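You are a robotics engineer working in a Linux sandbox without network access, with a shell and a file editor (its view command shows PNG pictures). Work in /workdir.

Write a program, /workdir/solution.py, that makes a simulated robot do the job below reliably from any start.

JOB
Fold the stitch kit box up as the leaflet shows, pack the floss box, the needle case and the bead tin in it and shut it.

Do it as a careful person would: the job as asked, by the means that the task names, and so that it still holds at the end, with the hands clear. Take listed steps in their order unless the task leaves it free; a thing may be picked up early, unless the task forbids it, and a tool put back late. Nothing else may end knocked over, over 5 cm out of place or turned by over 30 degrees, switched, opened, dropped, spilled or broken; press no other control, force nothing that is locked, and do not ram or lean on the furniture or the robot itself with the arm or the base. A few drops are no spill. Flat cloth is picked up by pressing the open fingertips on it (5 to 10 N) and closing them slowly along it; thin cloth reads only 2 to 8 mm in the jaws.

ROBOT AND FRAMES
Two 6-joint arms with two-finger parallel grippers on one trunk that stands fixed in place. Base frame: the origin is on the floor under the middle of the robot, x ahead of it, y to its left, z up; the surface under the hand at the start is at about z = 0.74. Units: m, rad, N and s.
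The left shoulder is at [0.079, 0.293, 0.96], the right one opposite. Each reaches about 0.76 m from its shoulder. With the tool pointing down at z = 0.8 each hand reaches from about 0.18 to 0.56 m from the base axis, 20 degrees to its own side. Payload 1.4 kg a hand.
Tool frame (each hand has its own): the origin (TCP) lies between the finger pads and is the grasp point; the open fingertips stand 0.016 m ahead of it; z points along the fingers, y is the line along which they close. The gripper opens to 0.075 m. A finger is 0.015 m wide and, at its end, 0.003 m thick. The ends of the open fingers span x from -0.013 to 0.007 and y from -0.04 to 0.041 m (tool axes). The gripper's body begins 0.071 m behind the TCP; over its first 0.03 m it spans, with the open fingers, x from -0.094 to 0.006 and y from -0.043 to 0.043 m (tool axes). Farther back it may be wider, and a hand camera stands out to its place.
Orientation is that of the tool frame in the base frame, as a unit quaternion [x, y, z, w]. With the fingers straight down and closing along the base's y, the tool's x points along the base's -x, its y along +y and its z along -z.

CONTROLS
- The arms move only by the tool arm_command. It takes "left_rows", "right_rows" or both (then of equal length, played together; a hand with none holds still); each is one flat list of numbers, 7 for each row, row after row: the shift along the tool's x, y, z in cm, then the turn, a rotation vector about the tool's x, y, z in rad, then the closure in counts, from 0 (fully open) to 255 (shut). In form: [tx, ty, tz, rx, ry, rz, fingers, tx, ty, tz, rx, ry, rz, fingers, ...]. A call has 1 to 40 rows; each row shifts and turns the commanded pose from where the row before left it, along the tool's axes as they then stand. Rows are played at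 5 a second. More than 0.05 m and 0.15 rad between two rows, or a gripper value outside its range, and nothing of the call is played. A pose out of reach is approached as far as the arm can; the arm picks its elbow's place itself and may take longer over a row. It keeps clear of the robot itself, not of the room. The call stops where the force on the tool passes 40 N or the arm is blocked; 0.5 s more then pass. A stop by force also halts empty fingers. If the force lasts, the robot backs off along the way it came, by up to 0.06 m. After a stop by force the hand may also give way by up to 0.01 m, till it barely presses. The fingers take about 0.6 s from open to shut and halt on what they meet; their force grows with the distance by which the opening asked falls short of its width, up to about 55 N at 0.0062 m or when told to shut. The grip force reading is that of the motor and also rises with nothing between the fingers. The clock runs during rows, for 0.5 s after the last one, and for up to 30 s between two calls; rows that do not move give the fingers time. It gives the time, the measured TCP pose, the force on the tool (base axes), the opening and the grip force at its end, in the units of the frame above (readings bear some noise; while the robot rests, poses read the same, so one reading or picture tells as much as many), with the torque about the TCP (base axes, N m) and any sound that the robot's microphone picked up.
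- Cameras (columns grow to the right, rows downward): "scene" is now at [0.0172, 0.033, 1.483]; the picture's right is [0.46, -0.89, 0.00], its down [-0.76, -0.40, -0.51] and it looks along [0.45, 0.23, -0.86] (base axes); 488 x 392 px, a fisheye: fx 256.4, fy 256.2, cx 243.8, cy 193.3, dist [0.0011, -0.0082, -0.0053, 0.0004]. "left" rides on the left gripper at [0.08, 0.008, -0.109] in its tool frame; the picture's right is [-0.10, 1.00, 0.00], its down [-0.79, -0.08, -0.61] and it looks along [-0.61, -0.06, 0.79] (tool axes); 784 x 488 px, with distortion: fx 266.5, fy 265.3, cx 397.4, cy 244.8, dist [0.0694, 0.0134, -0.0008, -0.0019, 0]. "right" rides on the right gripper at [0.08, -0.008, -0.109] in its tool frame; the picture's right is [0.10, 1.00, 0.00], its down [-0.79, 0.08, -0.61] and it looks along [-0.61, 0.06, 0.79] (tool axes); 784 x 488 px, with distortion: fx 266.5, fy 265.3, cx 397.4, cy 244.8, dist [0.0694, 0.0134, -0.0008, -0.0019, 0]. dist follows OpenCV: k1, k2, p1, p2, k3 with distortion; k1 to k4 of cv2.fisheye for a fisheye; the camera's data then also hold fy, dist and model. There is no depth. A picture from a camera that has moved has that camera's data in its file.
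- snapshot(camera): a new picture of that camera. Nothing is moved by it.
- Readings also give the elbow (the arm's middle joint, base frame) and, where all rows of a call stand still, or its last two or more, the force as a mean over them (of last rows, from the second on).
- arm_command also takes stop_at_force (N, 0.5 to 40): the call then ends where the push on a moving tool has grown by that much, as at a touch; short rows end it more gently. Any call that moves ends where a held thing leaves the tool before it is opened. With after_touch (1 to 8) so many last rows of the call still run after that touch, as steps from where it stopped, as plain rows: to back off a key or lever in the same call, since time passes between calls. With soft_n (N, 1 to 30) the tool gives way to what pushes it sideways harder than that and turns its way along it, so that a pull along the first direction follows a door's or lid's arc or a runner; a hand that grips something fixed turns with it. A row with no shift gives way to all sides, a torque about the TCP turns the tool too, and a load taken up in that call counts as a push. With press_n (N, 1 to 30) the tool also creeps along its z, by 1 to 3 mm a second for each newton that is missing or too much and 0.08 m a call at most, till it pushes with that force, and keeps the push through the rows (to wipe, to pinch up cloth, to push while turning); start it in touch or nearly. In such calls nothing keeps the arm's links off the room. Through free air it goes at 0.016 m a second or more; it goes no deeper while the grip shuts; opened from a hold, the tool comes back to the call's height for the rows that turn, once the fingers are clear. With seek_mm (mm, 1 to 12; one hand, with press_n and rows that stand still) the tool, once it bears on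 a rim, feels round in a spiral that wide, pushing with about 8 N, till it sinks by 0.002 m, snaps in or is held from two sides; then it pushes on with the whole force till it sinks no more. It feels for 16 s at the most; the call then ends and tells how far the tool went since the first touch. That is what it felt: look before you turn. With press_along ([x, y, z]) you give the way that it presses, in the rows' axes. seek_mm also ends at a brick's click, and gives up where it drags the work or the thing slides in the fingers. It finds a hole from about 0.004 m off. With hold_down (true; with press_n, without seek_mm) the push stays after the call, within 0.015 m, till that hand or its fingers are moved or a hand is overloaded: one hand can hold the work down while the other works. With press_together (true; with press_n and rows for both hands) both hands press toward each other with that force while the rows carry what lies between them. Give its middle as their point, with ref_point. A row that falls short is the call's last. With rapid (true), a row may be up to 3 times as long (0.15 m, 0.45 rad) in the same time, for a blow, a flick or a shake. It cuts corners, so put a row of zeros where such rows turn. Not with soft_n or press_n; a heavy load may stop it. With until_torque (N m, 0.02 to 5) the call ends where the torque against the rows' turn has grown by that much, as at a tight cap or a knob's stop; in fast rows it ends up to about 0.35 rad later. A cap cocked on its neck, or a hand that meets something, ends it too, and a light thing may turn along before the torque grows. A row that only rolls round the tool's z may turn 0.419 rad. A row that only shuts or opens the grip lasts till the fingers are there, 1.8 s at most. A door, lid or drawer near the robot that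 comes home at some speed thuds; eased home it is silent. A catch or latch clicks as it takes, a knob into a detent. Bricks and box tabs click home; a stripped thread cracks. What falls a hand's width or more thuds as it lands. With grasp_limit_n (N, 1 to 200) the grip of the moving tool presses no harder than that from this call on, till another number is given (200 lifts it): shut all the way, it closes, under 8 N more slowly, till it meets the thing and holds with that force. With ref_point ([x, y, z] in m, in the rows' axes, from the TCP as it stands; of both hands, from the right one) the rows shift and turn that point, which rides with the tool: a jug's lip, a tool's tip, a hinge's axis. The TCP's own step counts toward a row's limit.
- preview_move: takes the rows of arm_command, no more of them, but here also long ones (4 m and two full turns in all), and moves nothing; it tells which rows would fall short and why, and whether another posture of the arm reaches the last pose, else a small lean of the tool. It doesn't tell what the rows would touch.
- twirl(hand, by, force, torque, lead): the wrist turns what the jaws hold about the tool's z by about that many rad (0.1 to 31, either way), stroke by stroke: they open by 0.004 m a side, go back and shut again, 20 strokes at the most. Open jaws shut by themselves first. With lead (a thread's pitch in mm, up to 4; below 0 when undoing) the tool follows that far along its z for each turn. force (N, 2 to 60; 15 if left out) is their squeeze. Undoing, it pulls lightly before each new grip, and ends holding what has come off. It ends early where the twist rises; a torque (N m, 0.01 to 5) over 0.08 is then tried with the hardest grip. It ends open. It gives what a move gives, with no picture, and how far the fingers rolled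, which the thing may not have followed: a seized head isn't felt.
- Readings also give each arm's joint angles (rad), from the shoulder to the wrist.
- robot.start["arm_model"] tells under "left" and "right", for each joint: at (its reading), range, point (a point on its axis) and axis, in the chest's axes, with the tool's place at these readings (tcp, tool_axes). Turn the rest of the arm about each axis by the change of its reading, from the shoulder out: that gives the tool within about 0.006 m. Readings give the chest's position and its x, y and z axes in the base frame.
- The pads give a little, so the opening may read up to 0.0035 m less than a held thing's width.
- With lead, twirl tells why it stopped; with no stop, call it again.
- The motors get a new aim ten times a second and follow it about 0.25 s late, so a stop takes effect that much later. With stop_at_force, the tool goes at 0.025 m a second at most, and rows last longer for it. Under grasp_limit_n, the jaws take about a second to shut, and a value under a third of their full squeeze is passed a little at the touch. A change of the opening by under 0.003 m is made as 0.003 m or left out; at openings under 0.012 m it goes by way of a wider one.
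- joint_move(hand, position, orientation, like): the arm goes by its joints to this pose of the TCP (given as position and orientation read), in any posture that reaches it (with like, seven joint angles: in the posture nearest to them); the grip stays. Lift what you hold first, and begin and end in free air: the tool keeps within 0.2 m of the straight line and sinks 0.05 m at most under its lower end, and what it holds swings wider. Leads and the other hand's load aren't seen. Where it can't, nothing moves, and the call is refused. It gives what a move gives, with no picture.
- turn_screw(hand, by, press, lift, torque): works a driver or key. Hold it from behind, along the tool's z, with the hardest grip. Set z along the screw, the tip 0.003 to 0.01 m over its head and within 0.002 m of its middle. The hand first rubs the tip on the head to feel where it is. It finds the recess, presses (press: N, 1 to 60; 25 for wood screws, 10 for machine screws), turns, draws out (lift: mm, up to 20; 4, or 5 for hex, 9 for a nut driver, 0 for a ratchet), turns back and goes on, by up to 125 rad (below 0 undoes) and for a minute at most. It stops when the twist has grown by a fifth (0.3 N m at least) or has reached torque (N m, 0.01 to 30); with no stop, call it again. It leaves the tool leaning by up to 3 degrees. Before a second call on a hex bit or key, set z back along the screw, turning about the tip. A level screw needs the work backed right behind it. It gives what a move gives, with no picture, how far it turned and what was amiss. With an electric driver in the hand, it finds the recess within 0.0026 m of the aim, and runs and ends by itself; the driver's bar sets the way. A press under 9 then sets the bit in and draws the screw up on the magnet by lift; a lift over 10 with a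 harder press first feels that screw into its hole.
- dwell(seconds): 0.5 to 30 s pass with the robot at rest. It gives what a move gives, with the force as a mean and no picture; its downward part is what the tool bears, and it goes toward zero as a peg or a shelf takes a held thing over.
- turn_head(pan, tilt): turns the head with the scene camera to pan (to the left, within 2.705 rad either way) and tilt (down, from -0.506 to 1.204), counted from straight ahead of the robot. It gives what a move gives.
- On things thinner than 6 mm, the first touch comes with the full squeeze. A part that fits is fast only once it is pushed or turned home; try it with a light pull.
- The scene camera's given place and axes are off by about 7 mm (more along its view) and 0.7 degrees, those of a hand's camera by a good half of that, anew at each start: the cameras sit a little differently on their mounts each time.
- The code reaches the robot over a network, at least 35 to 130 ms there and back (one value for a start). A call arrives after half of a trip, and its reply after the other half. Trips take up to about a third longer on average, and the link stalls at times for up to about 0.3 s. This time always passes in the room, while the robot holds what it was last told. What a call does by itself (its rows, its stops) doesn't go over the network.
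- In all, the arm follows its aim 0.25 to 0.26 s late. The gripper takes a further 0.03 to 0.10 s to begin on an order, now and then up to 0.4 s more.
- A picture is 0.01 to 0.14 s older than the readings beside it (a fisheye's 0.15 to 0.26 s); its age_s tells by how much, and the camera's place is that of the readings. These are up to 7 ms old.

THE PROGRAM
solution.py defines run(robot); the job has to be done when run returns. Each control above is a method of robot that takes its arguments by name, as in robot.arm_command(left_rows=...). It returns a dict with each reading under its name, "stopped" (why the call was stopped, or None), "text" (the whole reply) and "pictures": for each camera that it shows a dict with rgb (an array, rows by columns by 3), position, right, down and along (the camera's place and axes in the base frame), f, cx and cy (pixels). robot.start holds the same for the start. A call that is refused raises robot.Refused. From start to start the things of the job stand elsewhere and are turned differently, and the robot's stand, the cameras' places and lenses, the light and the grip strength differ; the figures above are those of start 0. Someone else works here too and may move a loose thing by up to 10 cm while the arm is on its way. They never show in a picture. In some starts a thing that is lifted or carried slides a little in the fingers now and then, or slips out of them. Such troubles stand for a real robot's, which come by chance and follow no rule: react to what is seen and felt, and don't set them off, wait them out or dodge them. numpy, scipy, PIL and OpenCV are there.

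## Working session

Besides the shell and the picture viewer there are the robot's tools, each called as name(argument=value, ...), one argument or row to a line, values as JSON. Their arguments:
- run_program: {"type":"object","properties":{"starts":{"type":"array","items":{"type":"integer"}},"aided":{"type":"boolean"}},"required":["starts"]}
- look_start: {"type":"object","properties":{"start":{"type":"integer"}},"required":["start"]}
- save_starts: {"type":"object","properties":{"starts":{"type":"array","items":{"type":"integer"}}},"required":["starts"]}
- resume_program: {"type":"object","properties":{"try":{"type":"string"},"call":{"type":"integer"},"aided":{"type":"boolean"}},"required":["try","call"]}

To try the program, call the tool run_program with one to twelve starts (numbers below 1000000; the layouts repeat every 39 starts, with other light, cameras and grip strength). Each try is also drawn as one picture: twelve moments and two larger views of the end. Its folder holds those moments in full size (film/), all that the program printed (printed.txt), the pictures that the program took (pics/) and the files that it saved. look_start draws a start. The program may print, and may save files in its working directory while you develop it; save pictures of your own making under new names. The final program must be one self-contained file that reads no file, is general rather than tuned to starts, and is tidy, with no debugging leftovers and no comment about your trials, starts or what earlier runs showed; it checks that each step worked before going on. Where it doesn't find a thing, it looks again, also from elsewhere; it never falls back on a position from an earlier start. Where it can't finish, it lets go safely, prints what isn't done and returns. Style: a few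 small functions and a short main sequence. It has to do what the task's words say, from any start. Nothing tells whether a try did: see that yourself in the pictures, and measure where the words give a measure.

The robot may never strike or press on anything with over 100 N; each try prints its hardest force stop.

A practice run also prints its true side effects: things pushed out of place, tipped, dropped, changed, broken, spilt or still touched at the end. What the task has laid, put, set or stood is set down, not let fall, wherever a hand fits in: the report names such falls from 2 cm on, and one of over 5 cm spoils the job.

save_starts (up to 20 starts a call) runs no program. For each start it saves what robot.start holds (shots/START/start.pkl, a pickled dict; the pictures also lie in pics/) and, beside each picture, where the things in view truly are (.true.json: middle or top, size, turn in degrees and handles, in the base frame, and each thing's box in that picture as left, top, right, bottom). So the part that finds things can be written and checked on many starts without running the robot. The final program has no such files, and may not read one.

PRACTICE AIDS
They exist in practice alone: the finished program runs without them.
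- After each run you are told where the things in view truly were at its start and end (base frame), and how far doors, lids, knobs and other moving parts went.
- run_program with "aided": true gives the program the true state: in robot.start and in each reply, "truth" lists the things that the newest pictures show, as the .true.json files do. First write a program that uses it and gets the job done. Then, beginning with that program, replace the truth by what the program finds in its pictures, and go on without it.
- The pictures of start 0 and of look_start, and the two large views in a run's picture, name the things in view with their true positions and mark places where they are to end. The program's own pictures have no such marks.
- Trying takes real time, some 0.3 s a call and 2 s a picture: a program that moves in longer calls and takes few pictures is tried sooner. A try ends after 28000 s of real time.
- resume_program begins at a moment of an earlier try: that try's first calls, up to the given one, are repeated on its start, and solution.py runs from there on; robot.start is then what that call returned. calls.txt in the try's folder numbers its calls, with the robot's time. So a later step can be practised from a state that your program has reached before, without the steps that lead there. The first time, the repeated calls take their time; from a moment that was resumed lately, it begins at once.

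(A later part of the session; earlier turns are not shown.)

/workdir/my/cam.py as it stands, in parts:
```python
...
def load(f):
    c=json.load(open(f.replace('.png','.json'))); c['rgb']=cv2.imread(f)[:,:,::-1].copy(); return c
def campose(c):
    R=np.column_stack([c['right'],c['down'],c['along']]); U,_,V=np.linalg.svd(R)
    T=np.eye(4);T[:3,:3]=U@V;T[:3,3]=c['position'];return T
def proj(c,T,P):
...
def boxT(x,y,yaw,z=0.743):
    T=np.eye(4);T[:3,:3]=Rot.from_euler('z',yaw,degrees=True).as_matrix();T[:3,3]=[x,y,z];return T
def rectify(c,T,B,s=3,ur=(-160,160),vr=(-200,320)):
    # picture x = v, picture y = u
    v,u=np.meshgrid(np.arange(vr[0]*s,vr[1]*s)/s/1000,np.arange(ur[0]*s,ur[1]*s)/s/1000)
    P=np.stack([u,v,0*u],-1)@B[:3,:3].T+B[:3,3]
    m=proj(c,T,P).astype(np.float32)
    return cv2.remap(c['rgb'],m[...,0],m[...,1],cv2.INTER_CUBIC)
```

View /workdir/my/a.png

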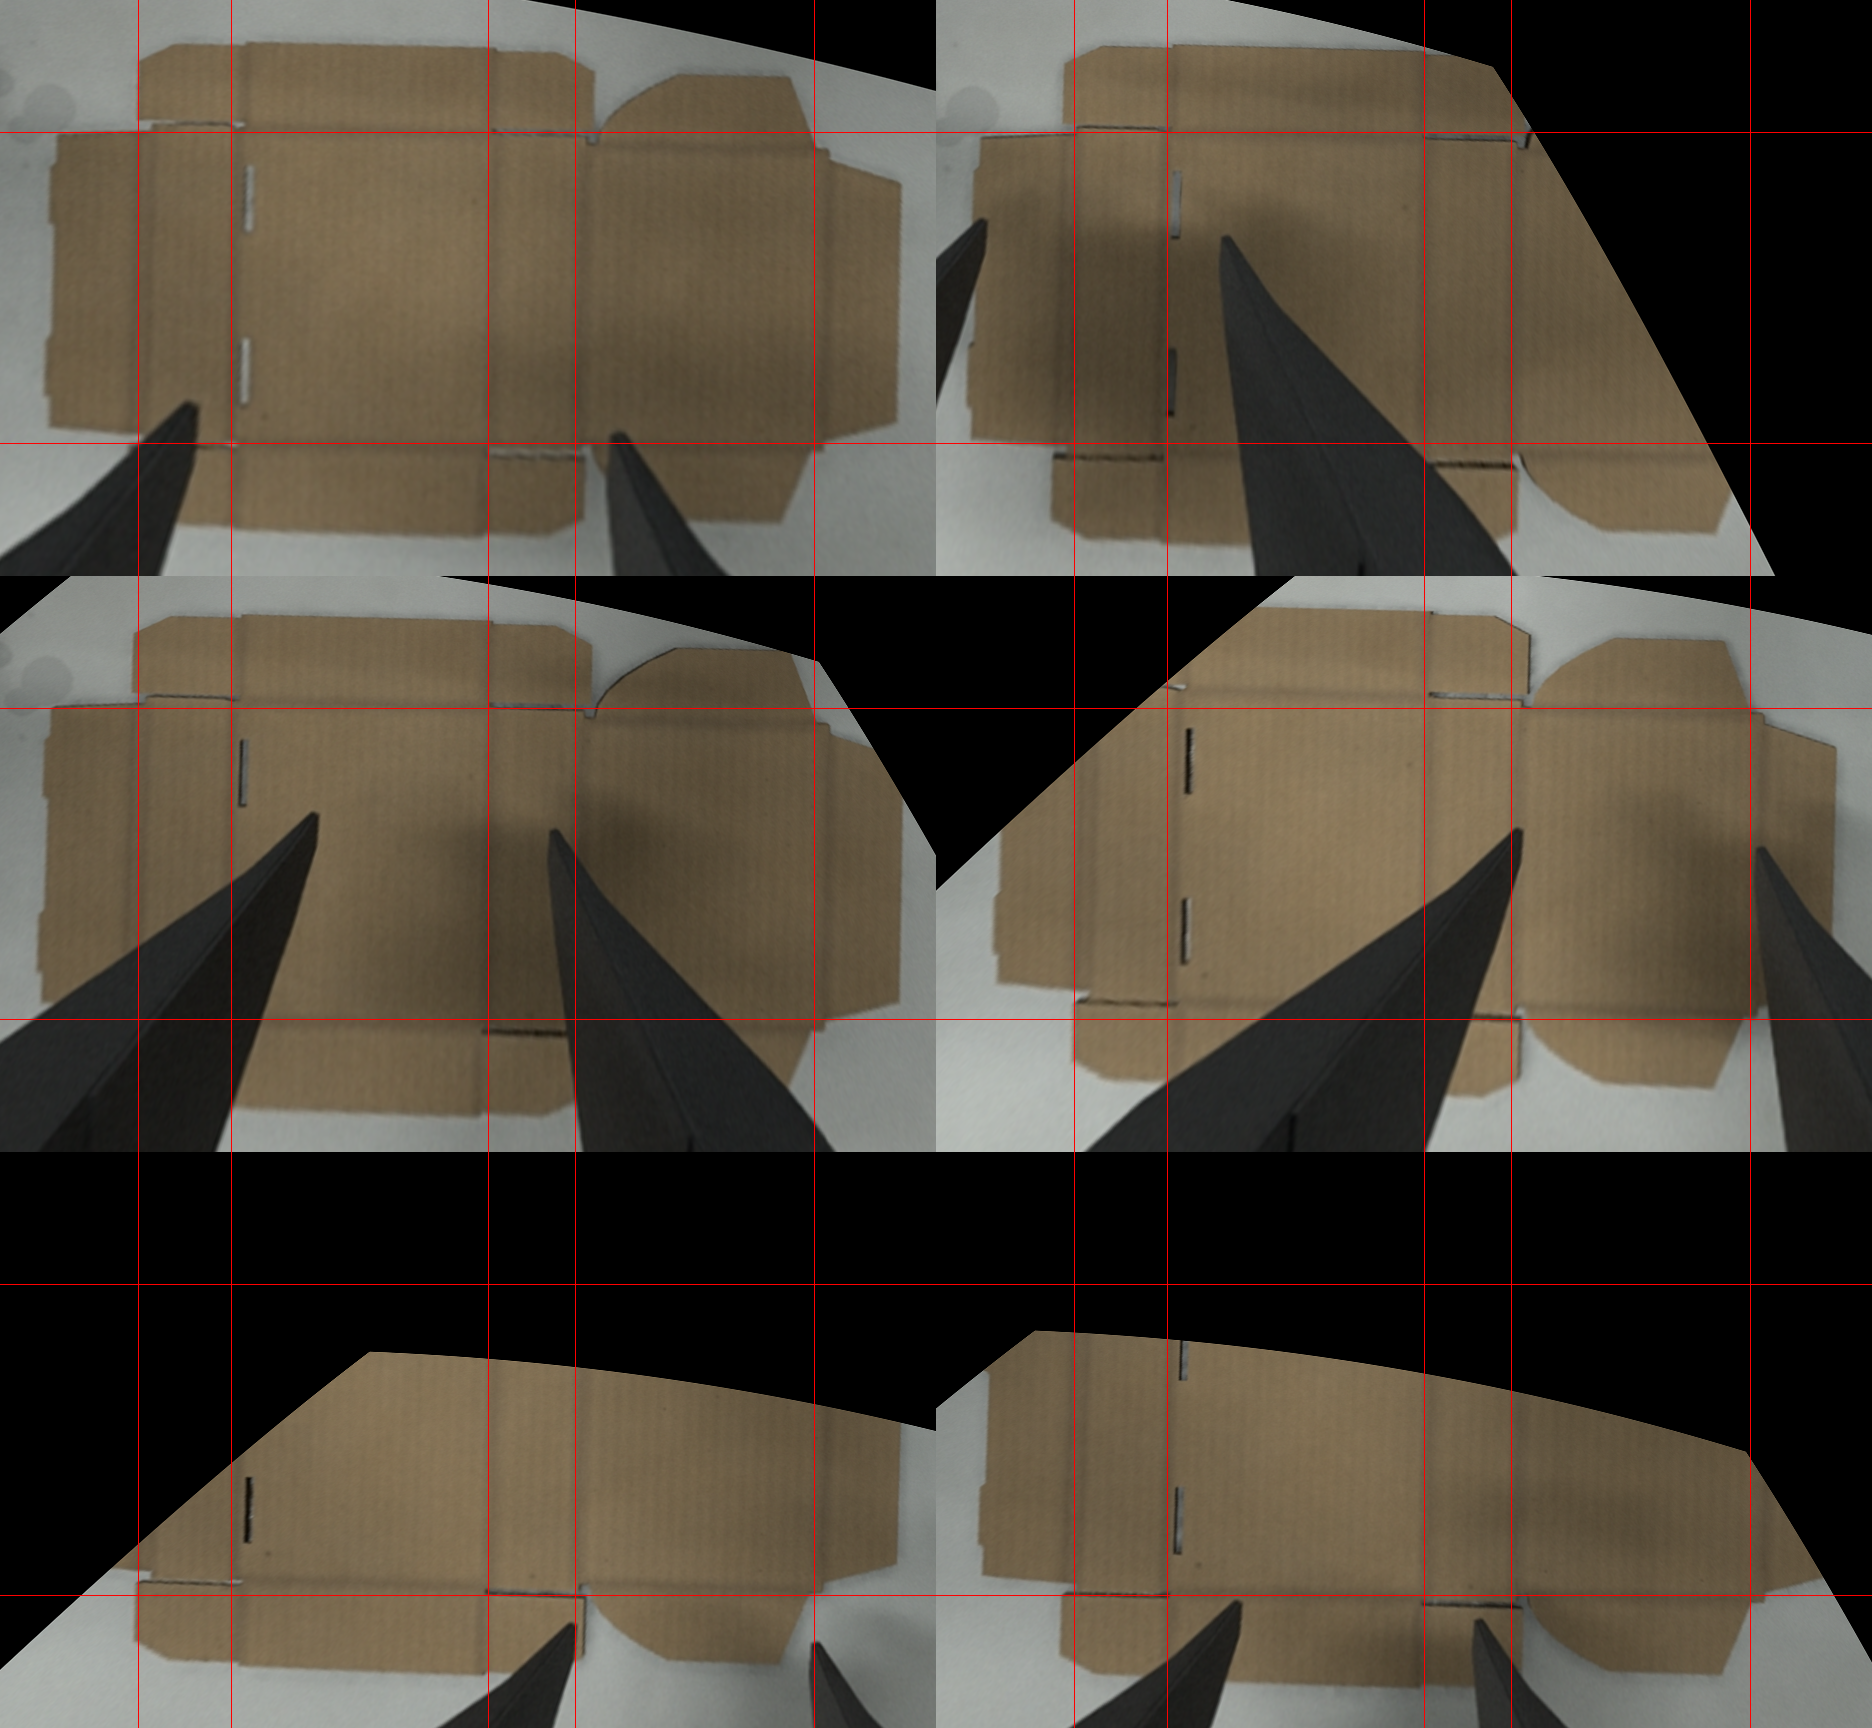

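```bash
cd /workdir; cat > my/t2.py <<'E'
import sys;sys.path.insert(0,'my')
from cam import *
from scipy.optimize import minimize
from scipy.ndimage import map_coordinates,gaussian_filter
B=boxT(0.3997,0.2073,4.0)
segs=[((-86.5,-66),(-86.5,66)),((86.5,-66),(86.5,66)),((-82,135),(-82,240)),((82,135),(82,240))]
for v in (-123,-71.6,71.6,119.6,252.5): segs.append(((-75,v),(75,v)))
for s in (-1,1):
    for v in (-68.2,68.2): segs.append(((s*92,v),(s*130,v)))
P=[];N=[]
for a,b in segs:
    a=np.array(a,float);b=np.array(b,float);L=np.linalg.norm(b-a);d=(b-a)/L
    for t in np.arange(0,L,1.5): P.append(np.r_[a+d*t,0]/1000);N.append([-d[1],d[0],0])
P=np.array(P);N=np.array(N)
def W(P): return P@B[:3,:3].T+B[:3,3]
def pert(T,x):
    D=np.eye(4);D[:3,:3]=Rot.from_rotvec(x[3:]*0.004).as_matrix();c=B[:3,3];D[:3,3]=c-D[:3,:3]@c+x[:3]*0.001
    return D@T
ims=[];ms=[]
for n,x0 in [(2,(0,-5)),(4,(-4,0)),(7,(-3,-4)),(9,(8,-4)),(11,(6,-3)),(14,(0,0)),(16,(0,0))]:
    c=load(f'runs/005_start0/pics/{n:03d}_left.png');T=campose(c)
    f=c['rgb'].astype(float);g=np.log(f.mean(2)+5)
    br=((f[...,0]-f[...,2])/(f.sum(2)+10)>0.08).astype(np.uint8); br=cv2.erode(br,np.ones((5,5)))
    g=gaussian_filter(g,1.0)
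    def samp(im,Q,T,o=1):
        m=proj(c,T,W(Q));return map_coordinates(im,[m[:,1],m[:,0]],order=o)
    def cost(x,w):
        T2=pert(T,x);tot=0
        ok=samp(br,P+N*w,T2,0)*samp(br,P-N*w,T2,0)*samp(br,P,T2,0)
        mid=np.mean([samp(g,P+N*k*w,T2) for k in (-.3,0,.3)],0)
        return (np.clip(mid-(samp(g,P+N*w,T2)+samp(g,P-N*w,T2))/2,-.15,.15)*ok).sum()
    best=None
    for yaw in (0,5,-5):
        x=np.array([x0[0],x0[1],0,0,0,yaw],float)
        for w in (0.010,0.005):
            r=minimize(cost,x,args=(w,),method='Powell',options=dict(xtol=0.02,ftol=1e-4,direc=np.eye(6)*1.0),bounds=[(v-8,v+8) for v in x]);x=r.x
        if best is None or r.fun<best.fun:best=r
    x=best.x;print(n,x.round(1),best.fun)
    im=rectify(c,pert(T,x),B,s=3.6,ur=(-145,145),vr=(-185,305));ims.append(im)
np.save('my/rect.npy',np.array(ims))
def grid(im):
    im=np.ascontiguousarray(im[:,:,::-1]);s=3.6
    for u in range(-140,141,10):
        for v in range(-180,301,10): cv2.circle(im,(int(round((v+185)*s)),int(round((u+145)*s))),1,(0,0,255) if u%50 or v%50 else (255,0,0),-1)
    return im
cv2.imwrite('my/a.png',np.vstack([grid(ims[0]),grid(ims[2])]))
E
python3 my/t2.py
```

```text
2 [ 2.7 -2.  -7.1 -0.5 -3.5  6.1] -40.559676938996816
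4 [ 0.5  5.5 -7.1  2.8  1.9  7.5] -30.641273048484422
7 [ 4.6  0.4 -6.2 -1.2 -0.3  7. ] -37.19710892177729
9 [ 9.4 -3.  -1.9 -2.9 -2.9  6.8] -33.33265285505922
11 [ 8.3 -3.6 -1.1 -7.8  2.5  5.3] -25.871715689512662
14 [ 4.1 -1.4 -5.4 -1.6  3.4  6.6] -28.684664662398944
16 [ 0.8  2.  -8.2  7.1  3.2  6.1] -18.593338714316978
```

View /workdir/my/a.png

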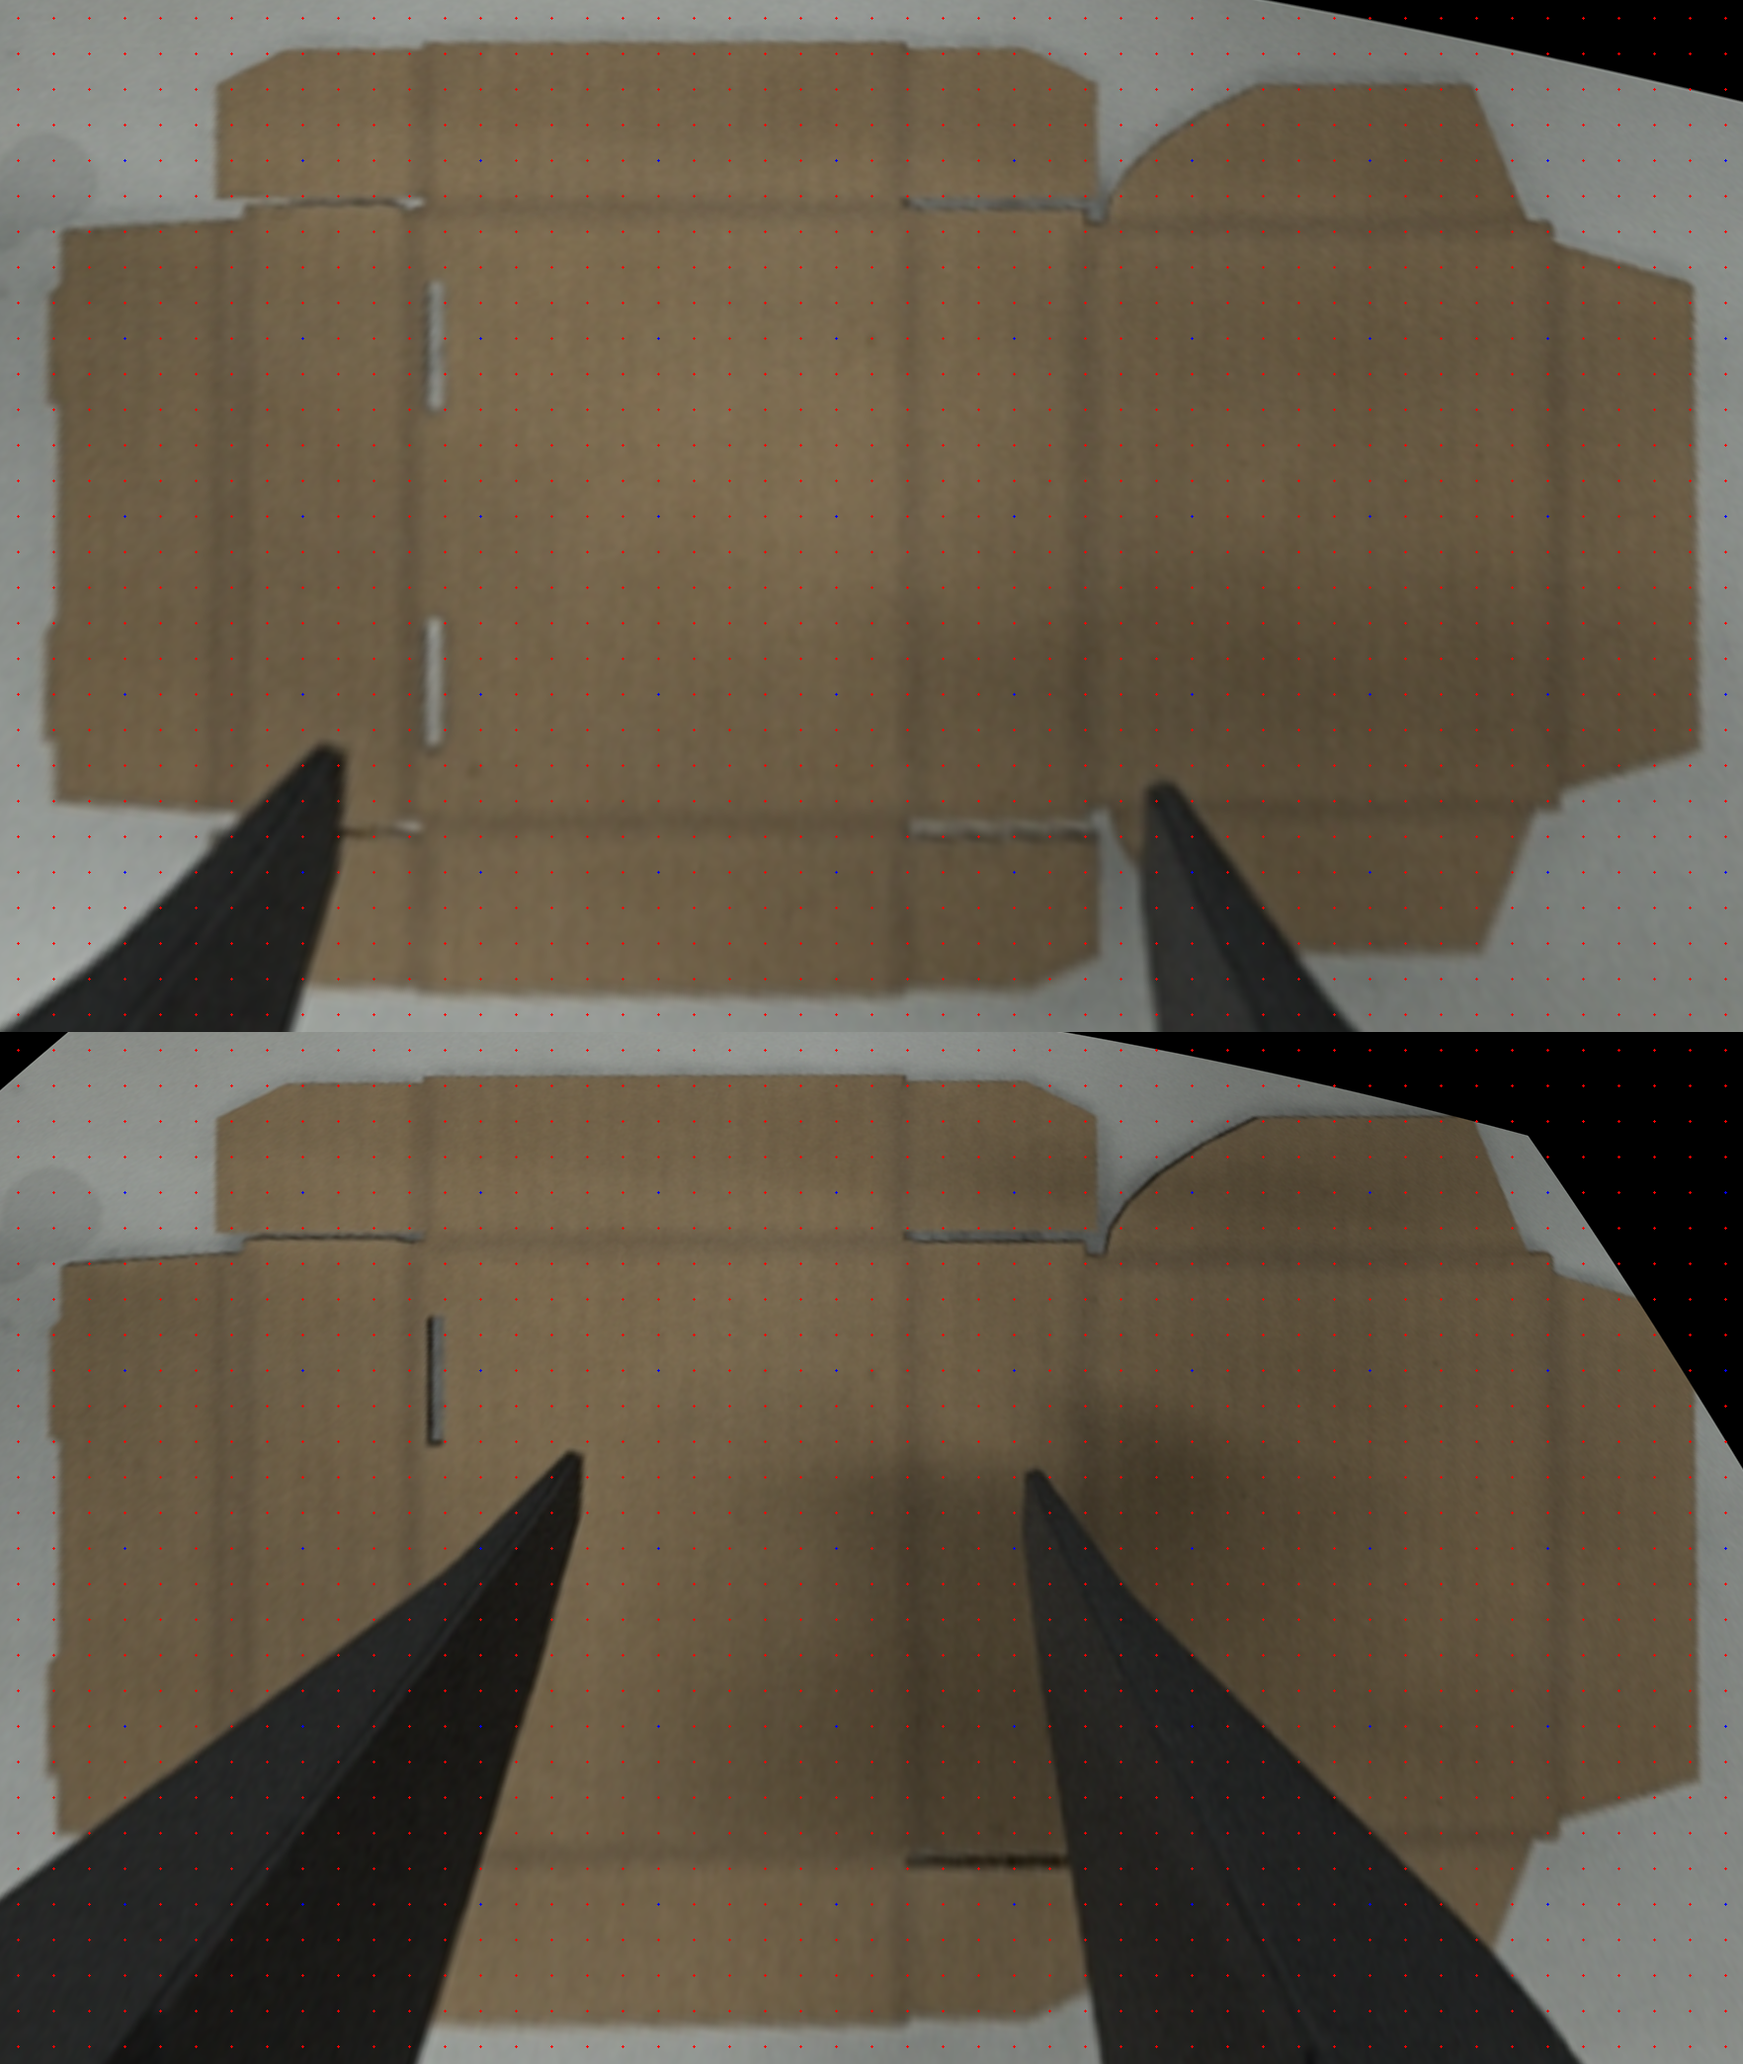

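```bash
cd /workdir; cat > my/lib1.py <<'E'
import numpy as np, cv2, pickle
from scipy.spatial.transform import Rotation as Rot
np.set_printoptions(precision=1,suppress=True,linewidth=200)
def unit(v): v=np.asarray(v,float); return v/np.linalg.norm(v)
def rot(axis,deg): return Rot.from_rotvec(unit(axis)*np.radians(deg)).as_matrix()
def tool_R(zdir, ydir):
    z=unit(zdir); y=np.array(ydir,float); y=unit(y-z*(y@z))
    return np.column_stack([np.cross(y,z),y,z])
def mk(R,p):
    T=np.eye(4);T[:3,:3]=R;T[:3,3]=p;return T
def tip(R,p,off=(0,0,0.016)): return mk(R,np.asarray(p)-R@np.asarray(off))
SHORT={'left side':'LS','right side':'RS','left front ear':'LFE','right front ear':'RFE','left back ear':'LBE','right back ear':'RBE','front wall':'FW','wall top':'WT','inner wall':'IW','back wall':'BW','lid':'LID','lid flap':'FL','left lid wing':'LW','right lid wing':'RW'}
class Bot:
    def __init__(s,robot):
        s.r=robot; s.last=robot.start; s.cmd={h:s.pose(h) for h in('left','right')}
        s.grip={h:255*(1-s.last[h+'_grip_width']/0.075) if s.last[h+'_grip_width']<0.074 else 0 for h in s.cmd}; s.truth={}; s.note(robot.start); s.log=[]
    def note(s,r):
        for t in r.get('truth',[]): s.truth[t['name']]=t
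        s.seen={t['name'] for t in r.get('truth',[])}
    def pose(s,h): return mk(Rot.from_quat(s.last[h+'_orientation']).as_matrix(),s.last[h+'_position'])
    def box(s):
        b=s.truth['stitch kit box']; return mk(rot([0,0,1],b['yaw']),b['centre'][:2]+[0.74])
    def rows(s,T,targets,ns):
        out=[]
        for (T1,g),n in zip(targets,ns):
            rv=Rot.from_matrix(T[:3,:3].T@T1[:3,:3]).as_rotvec()/n; d=(T1[:3,3]-T[:3,3])/n; R=T[:3,:3]
            for i in range(n):
                out.append(list(R.T@d*100)+list(rv)+[g]); R=R@Rot.from_rotvec(rv).as_matrix()
            T=T1
        return out
    def go(s,left=None,right=None,step=0.03,turn=0.12,wait=0,tag=None,**kw):
        paths={}
        for h,p in(('left',left),('right',right)):
            if p is None: continue
            p=p if isinstance(p,list) else [p]; q=[];g=s.grip[h]
            for e in p:
                if isinstance(e,tuple): e,g=e
                q.append((e,g))
            paths[h]=q
        m=max(len(p) for p in paths.values()); ns=np.ones(m,int)
        for h,p in paths.items():
            p+=[p[-1]]*(m-len(p)); T=s.cmd[h]
            for i,(T1,g) in enumerate(p):
                ns[i]=max(ns[i],np.ceil(np.linalg.norm(T1[:3,3]-T[:3,3])/step-1e-6),np.ceil(Rot.from_matrix(T[:3,:3].T@T1[:3,:3]).magnitude()/turn-1e-6)); T=T1
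        R={h:s.rows(s.cmd[h],p,ns)+[[0]*6+[p[-1][1]]]*wait for h,p in paths.items()}
        n=len(next(iter(R.values())))
        for i in range(0,n,40):
            r=s.r.arm_command(**{h+'_rows':[float(x) for row in v[i:i+40] for x in row] for h,v in R.items()},**kw)
            s.last=r; s.note(r)
            odd=[l for l in r['text'].split('\n') if not l.startswith(('left_','right_','time_s','chest','head','left joints','right joints','truth'))]
            if odd: print('   >>',' | '.join(odd)[:400])
            bad=r['stopped'] or 'out of reach' in r['text']
            if bad: break
        for h,p in paths.items():
            s.cmd[h]=s.pose(h) if bad or 'press_n' in kw else p[-1][0]; s.grip[h]=p[-1][1]
        s.log.append(({h:s.cmd[h].copy() for h in s.cmd},{k:v for k,v in r.items() if k not in('pictures','text')}))
        if tag is not None: s.show(tag,list(paths))
        return r
    def show(s,tag,hands=()):
        o=f"{tag:10s} t={s.last['time_s']:.0f}"
        for h in hands:
            T=s.pose(h); e=(s.cmd[h][:3,3]-T[:3,3])*1000
            o+=f" {h[0]}:tip{(T[:3,3]+T[:3,2]*0.016)*1000-[0,0,740]} e{e} F{np.array(s.last[h+'_ft_force'])} w{s.last[h+'_grip_width']*1000:.0f}"
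        if 'stitch kit box' in s.truth:
            b=s.truth['stitch kit box']; o+=f" | box {np.array(b['centre'])*1000-[0,0,740]} {b['yaw']:.0f} t{b['tilt']:.0f}"
            for n,k in SHORT.items():
                t=s.truth.get('stitch kit box '+n)
                if t and abs(t['now'])>0.6: o+=f" {k}{t['now']:.0f}"+('' if t['name'] in s.seen else '?')
        print(o)
    def snap(s,c):
        r=s.r.snapshot(camera=c); s.note(r); return r['pictures'][c]
E
cat my/lib1.py > solution.py; cat >> solution.py <<'E'
def run(robot):
    b=Bot(robot); B=b.box(); W=lambda u,v,z: (B@[u/1000,v/1000,z/1000,1])[:3]
    D=tool_R([0,0,-1],[0,1,0])
    b.go(left=(tip(D,W(20,30,60)),255),right=(tip(D,W(-150,-130,150)),255),tag='above')
    for i in range(2): b.go(left=b.cmd['left'],tag='zero')
    RL=rot([1,0,0],-25)@D
    for z in (20,10,6,3,0,-3,-6,-10,-15): b.go(left=tip(RL,W(0,40,z)),step=0.01,tag=f'z{z}')
    RR=rot([1,0,0],20)@rot([0,1,0],-30)@rot([0,0,1],90)@D
    b.go(right=tip(RR,W(-150,-20,40)),tag='r above')
    for z in (10,4,0,-3): b.go(right=tip(RR,W(-150,-20,z)),step=0.01,tag=f'z{z}')
    b.snap('right');b.snap('scene')
    for u in (-142,-138,-135,-132,-129): b.go(right=tip(RR,W(u,-20,-3)),step=0.01,tag=f'u{u}')
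    b.snap('right')
    for a in (5,10,15,20,30,40,50,60):
        b.go(right=tip(RR,W(-86.5-43*np.cos(np.radians(a)),-20,43*np.sin(np.radians(a)))),step=0.01,tag=f'a{a}')
        if a in (20,60): b.snap('right');b.snap('scene');b.show('snap')
    b.go(right=tip(RR,W(-160,-20,50)),tag='back');b.snap('scene');b.show('end')
E
sed -i 's/RL=rot(\[1,0,0\],-25)/RL=rot([1,0,0],-25)/' solution.py
```

```text
(no output)
```

run_program(
  starts=[4],
  aided=true,
)

```text
start 4: the program ran to its end; ended at 33 s after 39 calls; force stops 0; side effects: hw box is still touched; picture: runs/006_start4/film.png
truly, at the start (base frame, m): stitch kit box middle [0.436, 0.048, 0.741], turned -1.0 degrees; floss box middle [0.277, -0.214, 0.75], turned 67.0 degrees; stitch kit box inside top [0.436, 0.05, 0.743], turned -1.0 degrees; needle case middle [0.373, -0.355, 0.748], turned 9.0 degrees; bead tin middle [0.365, -0.244, 0.749], turned 149.0 degrees; stitch kit box left side middle [0.325, 0.05, 0.741], turned to 0.0 degrees (shut 90.0, open 0.0); stitch kit box left front ear middle [0.323, -0.047, 0.741], turned to -0.0 degrees (shut 90.0, open 0.0); stitch kit box left back ear middle [0.327, 0.145, 0.741], turned to 0.0 degrees (shut 90.0, open 0.0); stitch kit box front wall middle [0.434, -0.047, 0.741], turned to -0.0 degrees (shut 90.0, open 0.0); stitch kit box wall top middle [0.433, -0.075, 0.741], turned to -0.0 degrees (shut 90.0, open 0.0); stitch kit box inner wall middle [0.433, -0.102, 0.741], turned to 0.0 degrees (shut 90.0, open 0.0); stitch kit box back wall middle [0.437, 0.144, 0.741], turned to -0.0 degrees (shut 90.0, open 0.0); stitch kit box left lid wing middle [0.339, 0.239, 0.741], turned to 0.0 degrees (shut 90.0, open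 0.0); stitch kit box right side middle [0.546, 0.046, 0.741], turned to 0.0 degrees (shut 90.0, open 0.0); stitch kit box lid middle [0.439, 0.235, 0.741], turned to -0.0 degrees (shut 90.0, open 0.0); stitch kit box right front ear middle [0.544, -0.051, 0.741], turned to -0.0 degrees (shut 90.0, open 0.0)
truly, at the end (base frame, m): stitch kit box middle [0.439, 0.047, 0.741], turned 0.0 degrees; floss box middle [0.277, -0.214, 0.75], turned 67.0 degrees; stitch kit box inside top [0.439, 0.049, 0.743], turned 0.0 degrees; needle case middle [0.373, -0.355, 0.748], turned 9.0 degrees; bead tin middle [0.365, -0.244, 0.749], turned 149.0 degrees; stitch kit box back wall middle [0.439, 0.143, 0.741], turned to 0.0 degrees (shut 90.0, open 0.0); stitch kit box left side middle [0.328, 0.047, 0.742], turned to 0.0 degrees (shut 90.0, open 0.0); stitch kit box left front ear middle [0.328, -0.051, 0.742], turned to -0.0 degrees (shut 90.0, open 0.0); stitch kit box right back ear middle [0.549, 0.142, 0.742], turned to 0.0 degrees (shut 90.0, open 0.0); stitch kit box right side middle [0.549, 0.047, 0.742], turned to 0.0 degrees (shut 90.0, open 0.0); stitch kit box left back ear middle [0.328, 0.142, 0.742], turned to 0.0 degrees (shut 90.0, open 0.0); stitch kit box lid middle [0.439, 0.233, 0.741], turned to -0.0 degrees (shut 90.0, open 0.0); stitch kit box front wall middle [0.439, -0.049, 0.742], turned to 0.0 degrees (shut 90.0, open 0.0); stitch kit box right lid wing middle [0.539, 0.236, 0.742], turned to 0.0 degrees (shut 90.0, open 0.0); stitch kit box wall top middle [0.439, -0.076, 0.742], turned to -0.0 degrees (shut 90.0, open 0.0); stitch kit box left lid wing middle [0.339, 0.236, 0.742], turned to 0.0 degrees (shut 90.0, open 0.0)
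truly, parts that move: stitch kit box left side turns from 90 (shut) to 0 (open) degrees: 0 at the start, 0 to 0 on the way, 0 at the end; stitch kit box left front ear turns from 90 (shut) to 0 (open) degrees: -0 at the start, -0 to -0 on the way, -0 at the end; stitch kit box left back ear turns from 90 (shut) to 0 (open) degrees: 0 at the start, 0 to 0 on the way, 0 at the end; stitch kit box front wall turns from 90 (shut) to 0 (open) degrees: -0 at the start, -0 to -0 on the way, 0 at the end; stitch kit box wall top turns from 90 (shut) to 0 (open) degrees: -0 at the start, -0 to -0 on the way, -0 at the end; stitch kit box inner wall turns from 90 (shut) to 0 (open) degrees: 0 at the start, 0 to 0 on the way, 0 at the end; stitch kit box back wall turns from 90 (shut) to 0 (open) degrees: -0 at the start, -0 to -0 on the way, 0 at the end; stitch kit box left lid wing turns from 90 (shut) to 0 (open) degrees: 0 at the start, 0 to 0 on the way, 0 at the end
        t=11 l:tip[438.7  87.4   2.1] e[-1.8  0.6 -8.1] F[ 0.4 -0.1  3. ] w0 | box [436.  48.   1.] -1 t0
z-10       t=12 l:tip[438.5  87.6   1.8] e[ -1.7   0.4 -11.8] F[-0.8  0.5  4.2] w0 | box [436.  48.   1.] -1 t0
z-15       t=12 l:tip[438.5  87.4   1.4] e[ -1.7   0.5 -16.3] F[-5.   1.8  6.9] w0 | box [436.  48.   1.] -1 t0
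r above    t=16 r:tip[286.   31.9  42. ] e[-0.4 -1.2 -2. ] F[0.3 0.3 0.8] w0 | box [436.  48.   1.] -1 t0
z10        t=17 r:tip[284.8  32.   12.4] e[ 0.9 -1.3 -2.4] F[1.3 0.2 2.4] w0 | box [436.  48.   1.] -1 t0
z4         t=18 r:tip[285.2  30.9   5.7] e[ 0.5 -0.3 -1.8] F[-0.8 -1.5  2. ] w0 | box [436.  48.   1.] -1 t0
z0         t=19 r:tip[285.5  30.7   5.6] e[ 0.2 -0.1 -5.7] F[-0.3 -0.1  4.5] w0 | box [436.  48.   1.] -1 t0
z-3        t=20 r:tip[285.8  30.3   5.3] e[-0.   0.2 -8.3] F[-2.7 -2.4  7. ] w0 | box [436.  48.   1.] -1 t0
u-142      t=21 r:tip[286.9  30.3   5. ] e[ 6.8  0.1 -8. ] F[-7.8 -6.3  9.5] w0 | box [436.  48.   1.] -1 t0
u-138      t=22 r:tip[288.6  31.2   5. ] e[ 9.  -0.9 -8.1] F[-6.9 -3.1  8.1] w0 | box [436.  48.   1.] -1 t0
u-135      t=22 r:tip[289.7  31.6   5. ] e[10.8 -1.3 -8.1] F[-8.1 -3.7  9.6] w0 | box [436.  48.   1.] -1 t0
u-132      t=23 r:tip[292.   32.6   5. ] e[11.5 -2.3 -8.2] F[-8.5 -2.6  9.7] w0 | box [436.  48.   1.] -1 t0
u-129      t=24 r:tip[293.8  33.4   5. ] e[12.6 -3.1 -8.2] F[-8.4 -3.9 10. ] w0 | box [436.  48.   1.] -1 t0
a5         t=25 r:tip[299.6  30.6   5.6] e[ 6.4 -0.4 -2. ] F[-2.5 -0.9  3.7] w0 | box [437.  47.   1.] 0 t0
a10        t=26 r:tip[301.1  30.2   5.8] e[5.4 0.  1.5] F[-3.2  1.4 -0.9] w0 | box [439.  47.   1.] 0 t0
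a15        t=27 r:tip[301.4  30.    6. ] e[5.9 0.2 4.9] F[-1.6  0.5 -0.9] w0 | box [439.  47.   1.] 0 t0
a20        t=28 r:tip[304.1  29.2   9.4] e[4.4 1.  5.1] F[-0.3  0.6 -1.6] w0 | box [439.  47.   1.] 0 t0
snap       t=28 | box [439.  47.   1.] 0 t0
a30        t=29 r:tip[310.3  30.5  17.5] e[ 1.4 -0.3  3.9] F[ 0.5  0.9 -1.1] w0 | box [439.  47.   1.] 0 t0
a40        t=30 r:tip[314.2  29.8  23.8] e[1.9 0.2 3.8] F[-1.1 -2.  -0.6] w0 | box [439.  47.   1.] 0 t0
a50        t=31 r:tip[321.1  29.6  28.9] e[0.4 0.4 4. ] F[-0.2  0.  -1.8] w0 | box [439.  47.   1.] 0 t0
a60        t=31 r:tip[326.9  29.3  34.2] e[0.8 0.5 3. ] F[-0.5 -1.5 -0.5] w0 | box [439.  47.   1.] 0 t0
snap       t=31 | box [439.  47.   1.] 0 t0
back       t=33 r:tip[276.1  32.7  48.3] e[-0.5 -1.8  1.6] F[-0.5 -1.3 -0.5] w0 | box [439.  47.   1.] 0 t0
end        t=33 | box [439.  47.   1.] 0 t0
```

```bash
cd /workdir; head -12 runs/006_start4/printed.txt; cat > my/sheet.py <<'E'
import sys,glob,cv2,numpy as np
# usage: sheet.py run [pattern] [cols] [first] [count]
d=glob.glob(f'runs/{int(sys.argv[1]):03d}_*')[0] if sys.argv[1].isdigit() else sys.argv[1]
pat=sys.argv[2] if len(sys.argv)>2 else '*'
cols=int(sys.argv[3]) if len(sys.argv)>3 else 3
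fs=[f for f in sorted(glob.glob(f'{d}/pics/*{pat}*.png'.replace('***','*'))) if '/000_' not in f]
a=int(sys.argv[4]) if len(sys.argv)>4 else 0
fs=fs[a:][:int(sys.argv[5]) if len(sys.argv)>5 else 12]
W,H=(784,488) if cols<3 else (600,374) if cols==3 else (450,280)
ims=[]
for f in fs:
    im=cv2.imread(f)
    if 'scene' in f:
        im=im[76:316,52:436]
    else: im=cv2.rotate(im,cv2.ROTATE_180)
    im=cv2.resize(im,(W,H),interpolation=cv2.INTER_CUBIC if 'scene' in f else cv2.INTER_AREA)
    g=min(2.0,200/np.percentile(im,95)); im=cv2.convertScaleAbs(im,alpha=g)
    cv2.putText(im,f.split('/')[-1][:-4],(5,18),0,0.6,(0,255,255),2);ims.append(im)
while len(ims)%cols: ims.append(np.zeros_like(ims[0]))
cv2.imwrite('my/a.png',np.vstack([np.hstack(ims[i:i+cols]) for i in range(0,len(ims),cols)]))
E
python3 my/sheet.py 6 '*' 3
```

```text
above      t=2 l:tip[455.9  77.3  63.2] e[ 0.7  0.3 -3.2] F[-10.9   5.5  -0.4] w0 r:tip[281.5 -82.3 150.9] e[ 2.2  3.  -0.9] F[-3.7 -2.4 -0.9] w0 | box [436.  48.   1.] -1 t0
zero       t=3 l:tip[457.1  77.6  63.3] e[-0.5  0.  -3.3] F[-3.2  2.2 -0.2] w0 | box [436.  48.   1.] -1 t0
zero       t=4 l:tip[457.1  77.6  63.3] e[-0.5  0.  -3.3] F[-4.7  1.9 -0.9] w0 | box [436.  48.   1.] -1 t0
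z20        t=6 l:tip[436.   89.2  17.9] e[ 0.7 -1.1  2.1] F[ 6.9 -0.8 -1.5] w0 | box [436.  48.   1.] -1 t0
z10        t=6 l:tip[438.8  87.9  14.4] e[-1.9  0.1 -4.4] F[ 0.3 -0.1  1.2] w0 | box [436.  48.   1.] -1 t0
z6         t=7 l:tip[438.2  88.1   9.8] e[-1.3 -0.  -3.8] F[1.5 1.  0.5] w0 | box [436.  48.   1.] -1 t0
z3         t=8 l:tip[438.4  88.1   5.6] e[-1.5 -0.  -2.6] F[-0.6  1.   0.3] w0 | box [436.  48.   1.] -1 t0
z0         t=9 l:tip[438.7  87.9   3.3] e[-1.8  0.2 -3.3] F[-0.9  0.8  0.7] w0 | box [436.  48.   1.] -1 t0
z-3        t=10 l:tip[438.9  87.8   2.3] e[-2.   0.2 -5.3] F[-0.9 -0.1  2.3] w0 | box [436.  48.   1.] -1 t0
z-6        t=11 l:tip[438.7  87.4   2.1] e[-1.8  0.6 -8.1] F[ 0.4 -0.1  3. ] w0 | box [436.  48.   1.] -1 t0
z-10       t=12 l:tip[438.5  87.6   1.8] e[ -1.7   0.4 -11.8] F[-0.8  0.5  4.2] w0 | box [436.  48.   1.] -1 t0
z-15       t=12 l:tip[438.5  87.4   1.4] e[ -1.7   0.5 -16.3] F[-5.   1.8  6.9] w0 | box [436.  48.   1.] -1 t0
```

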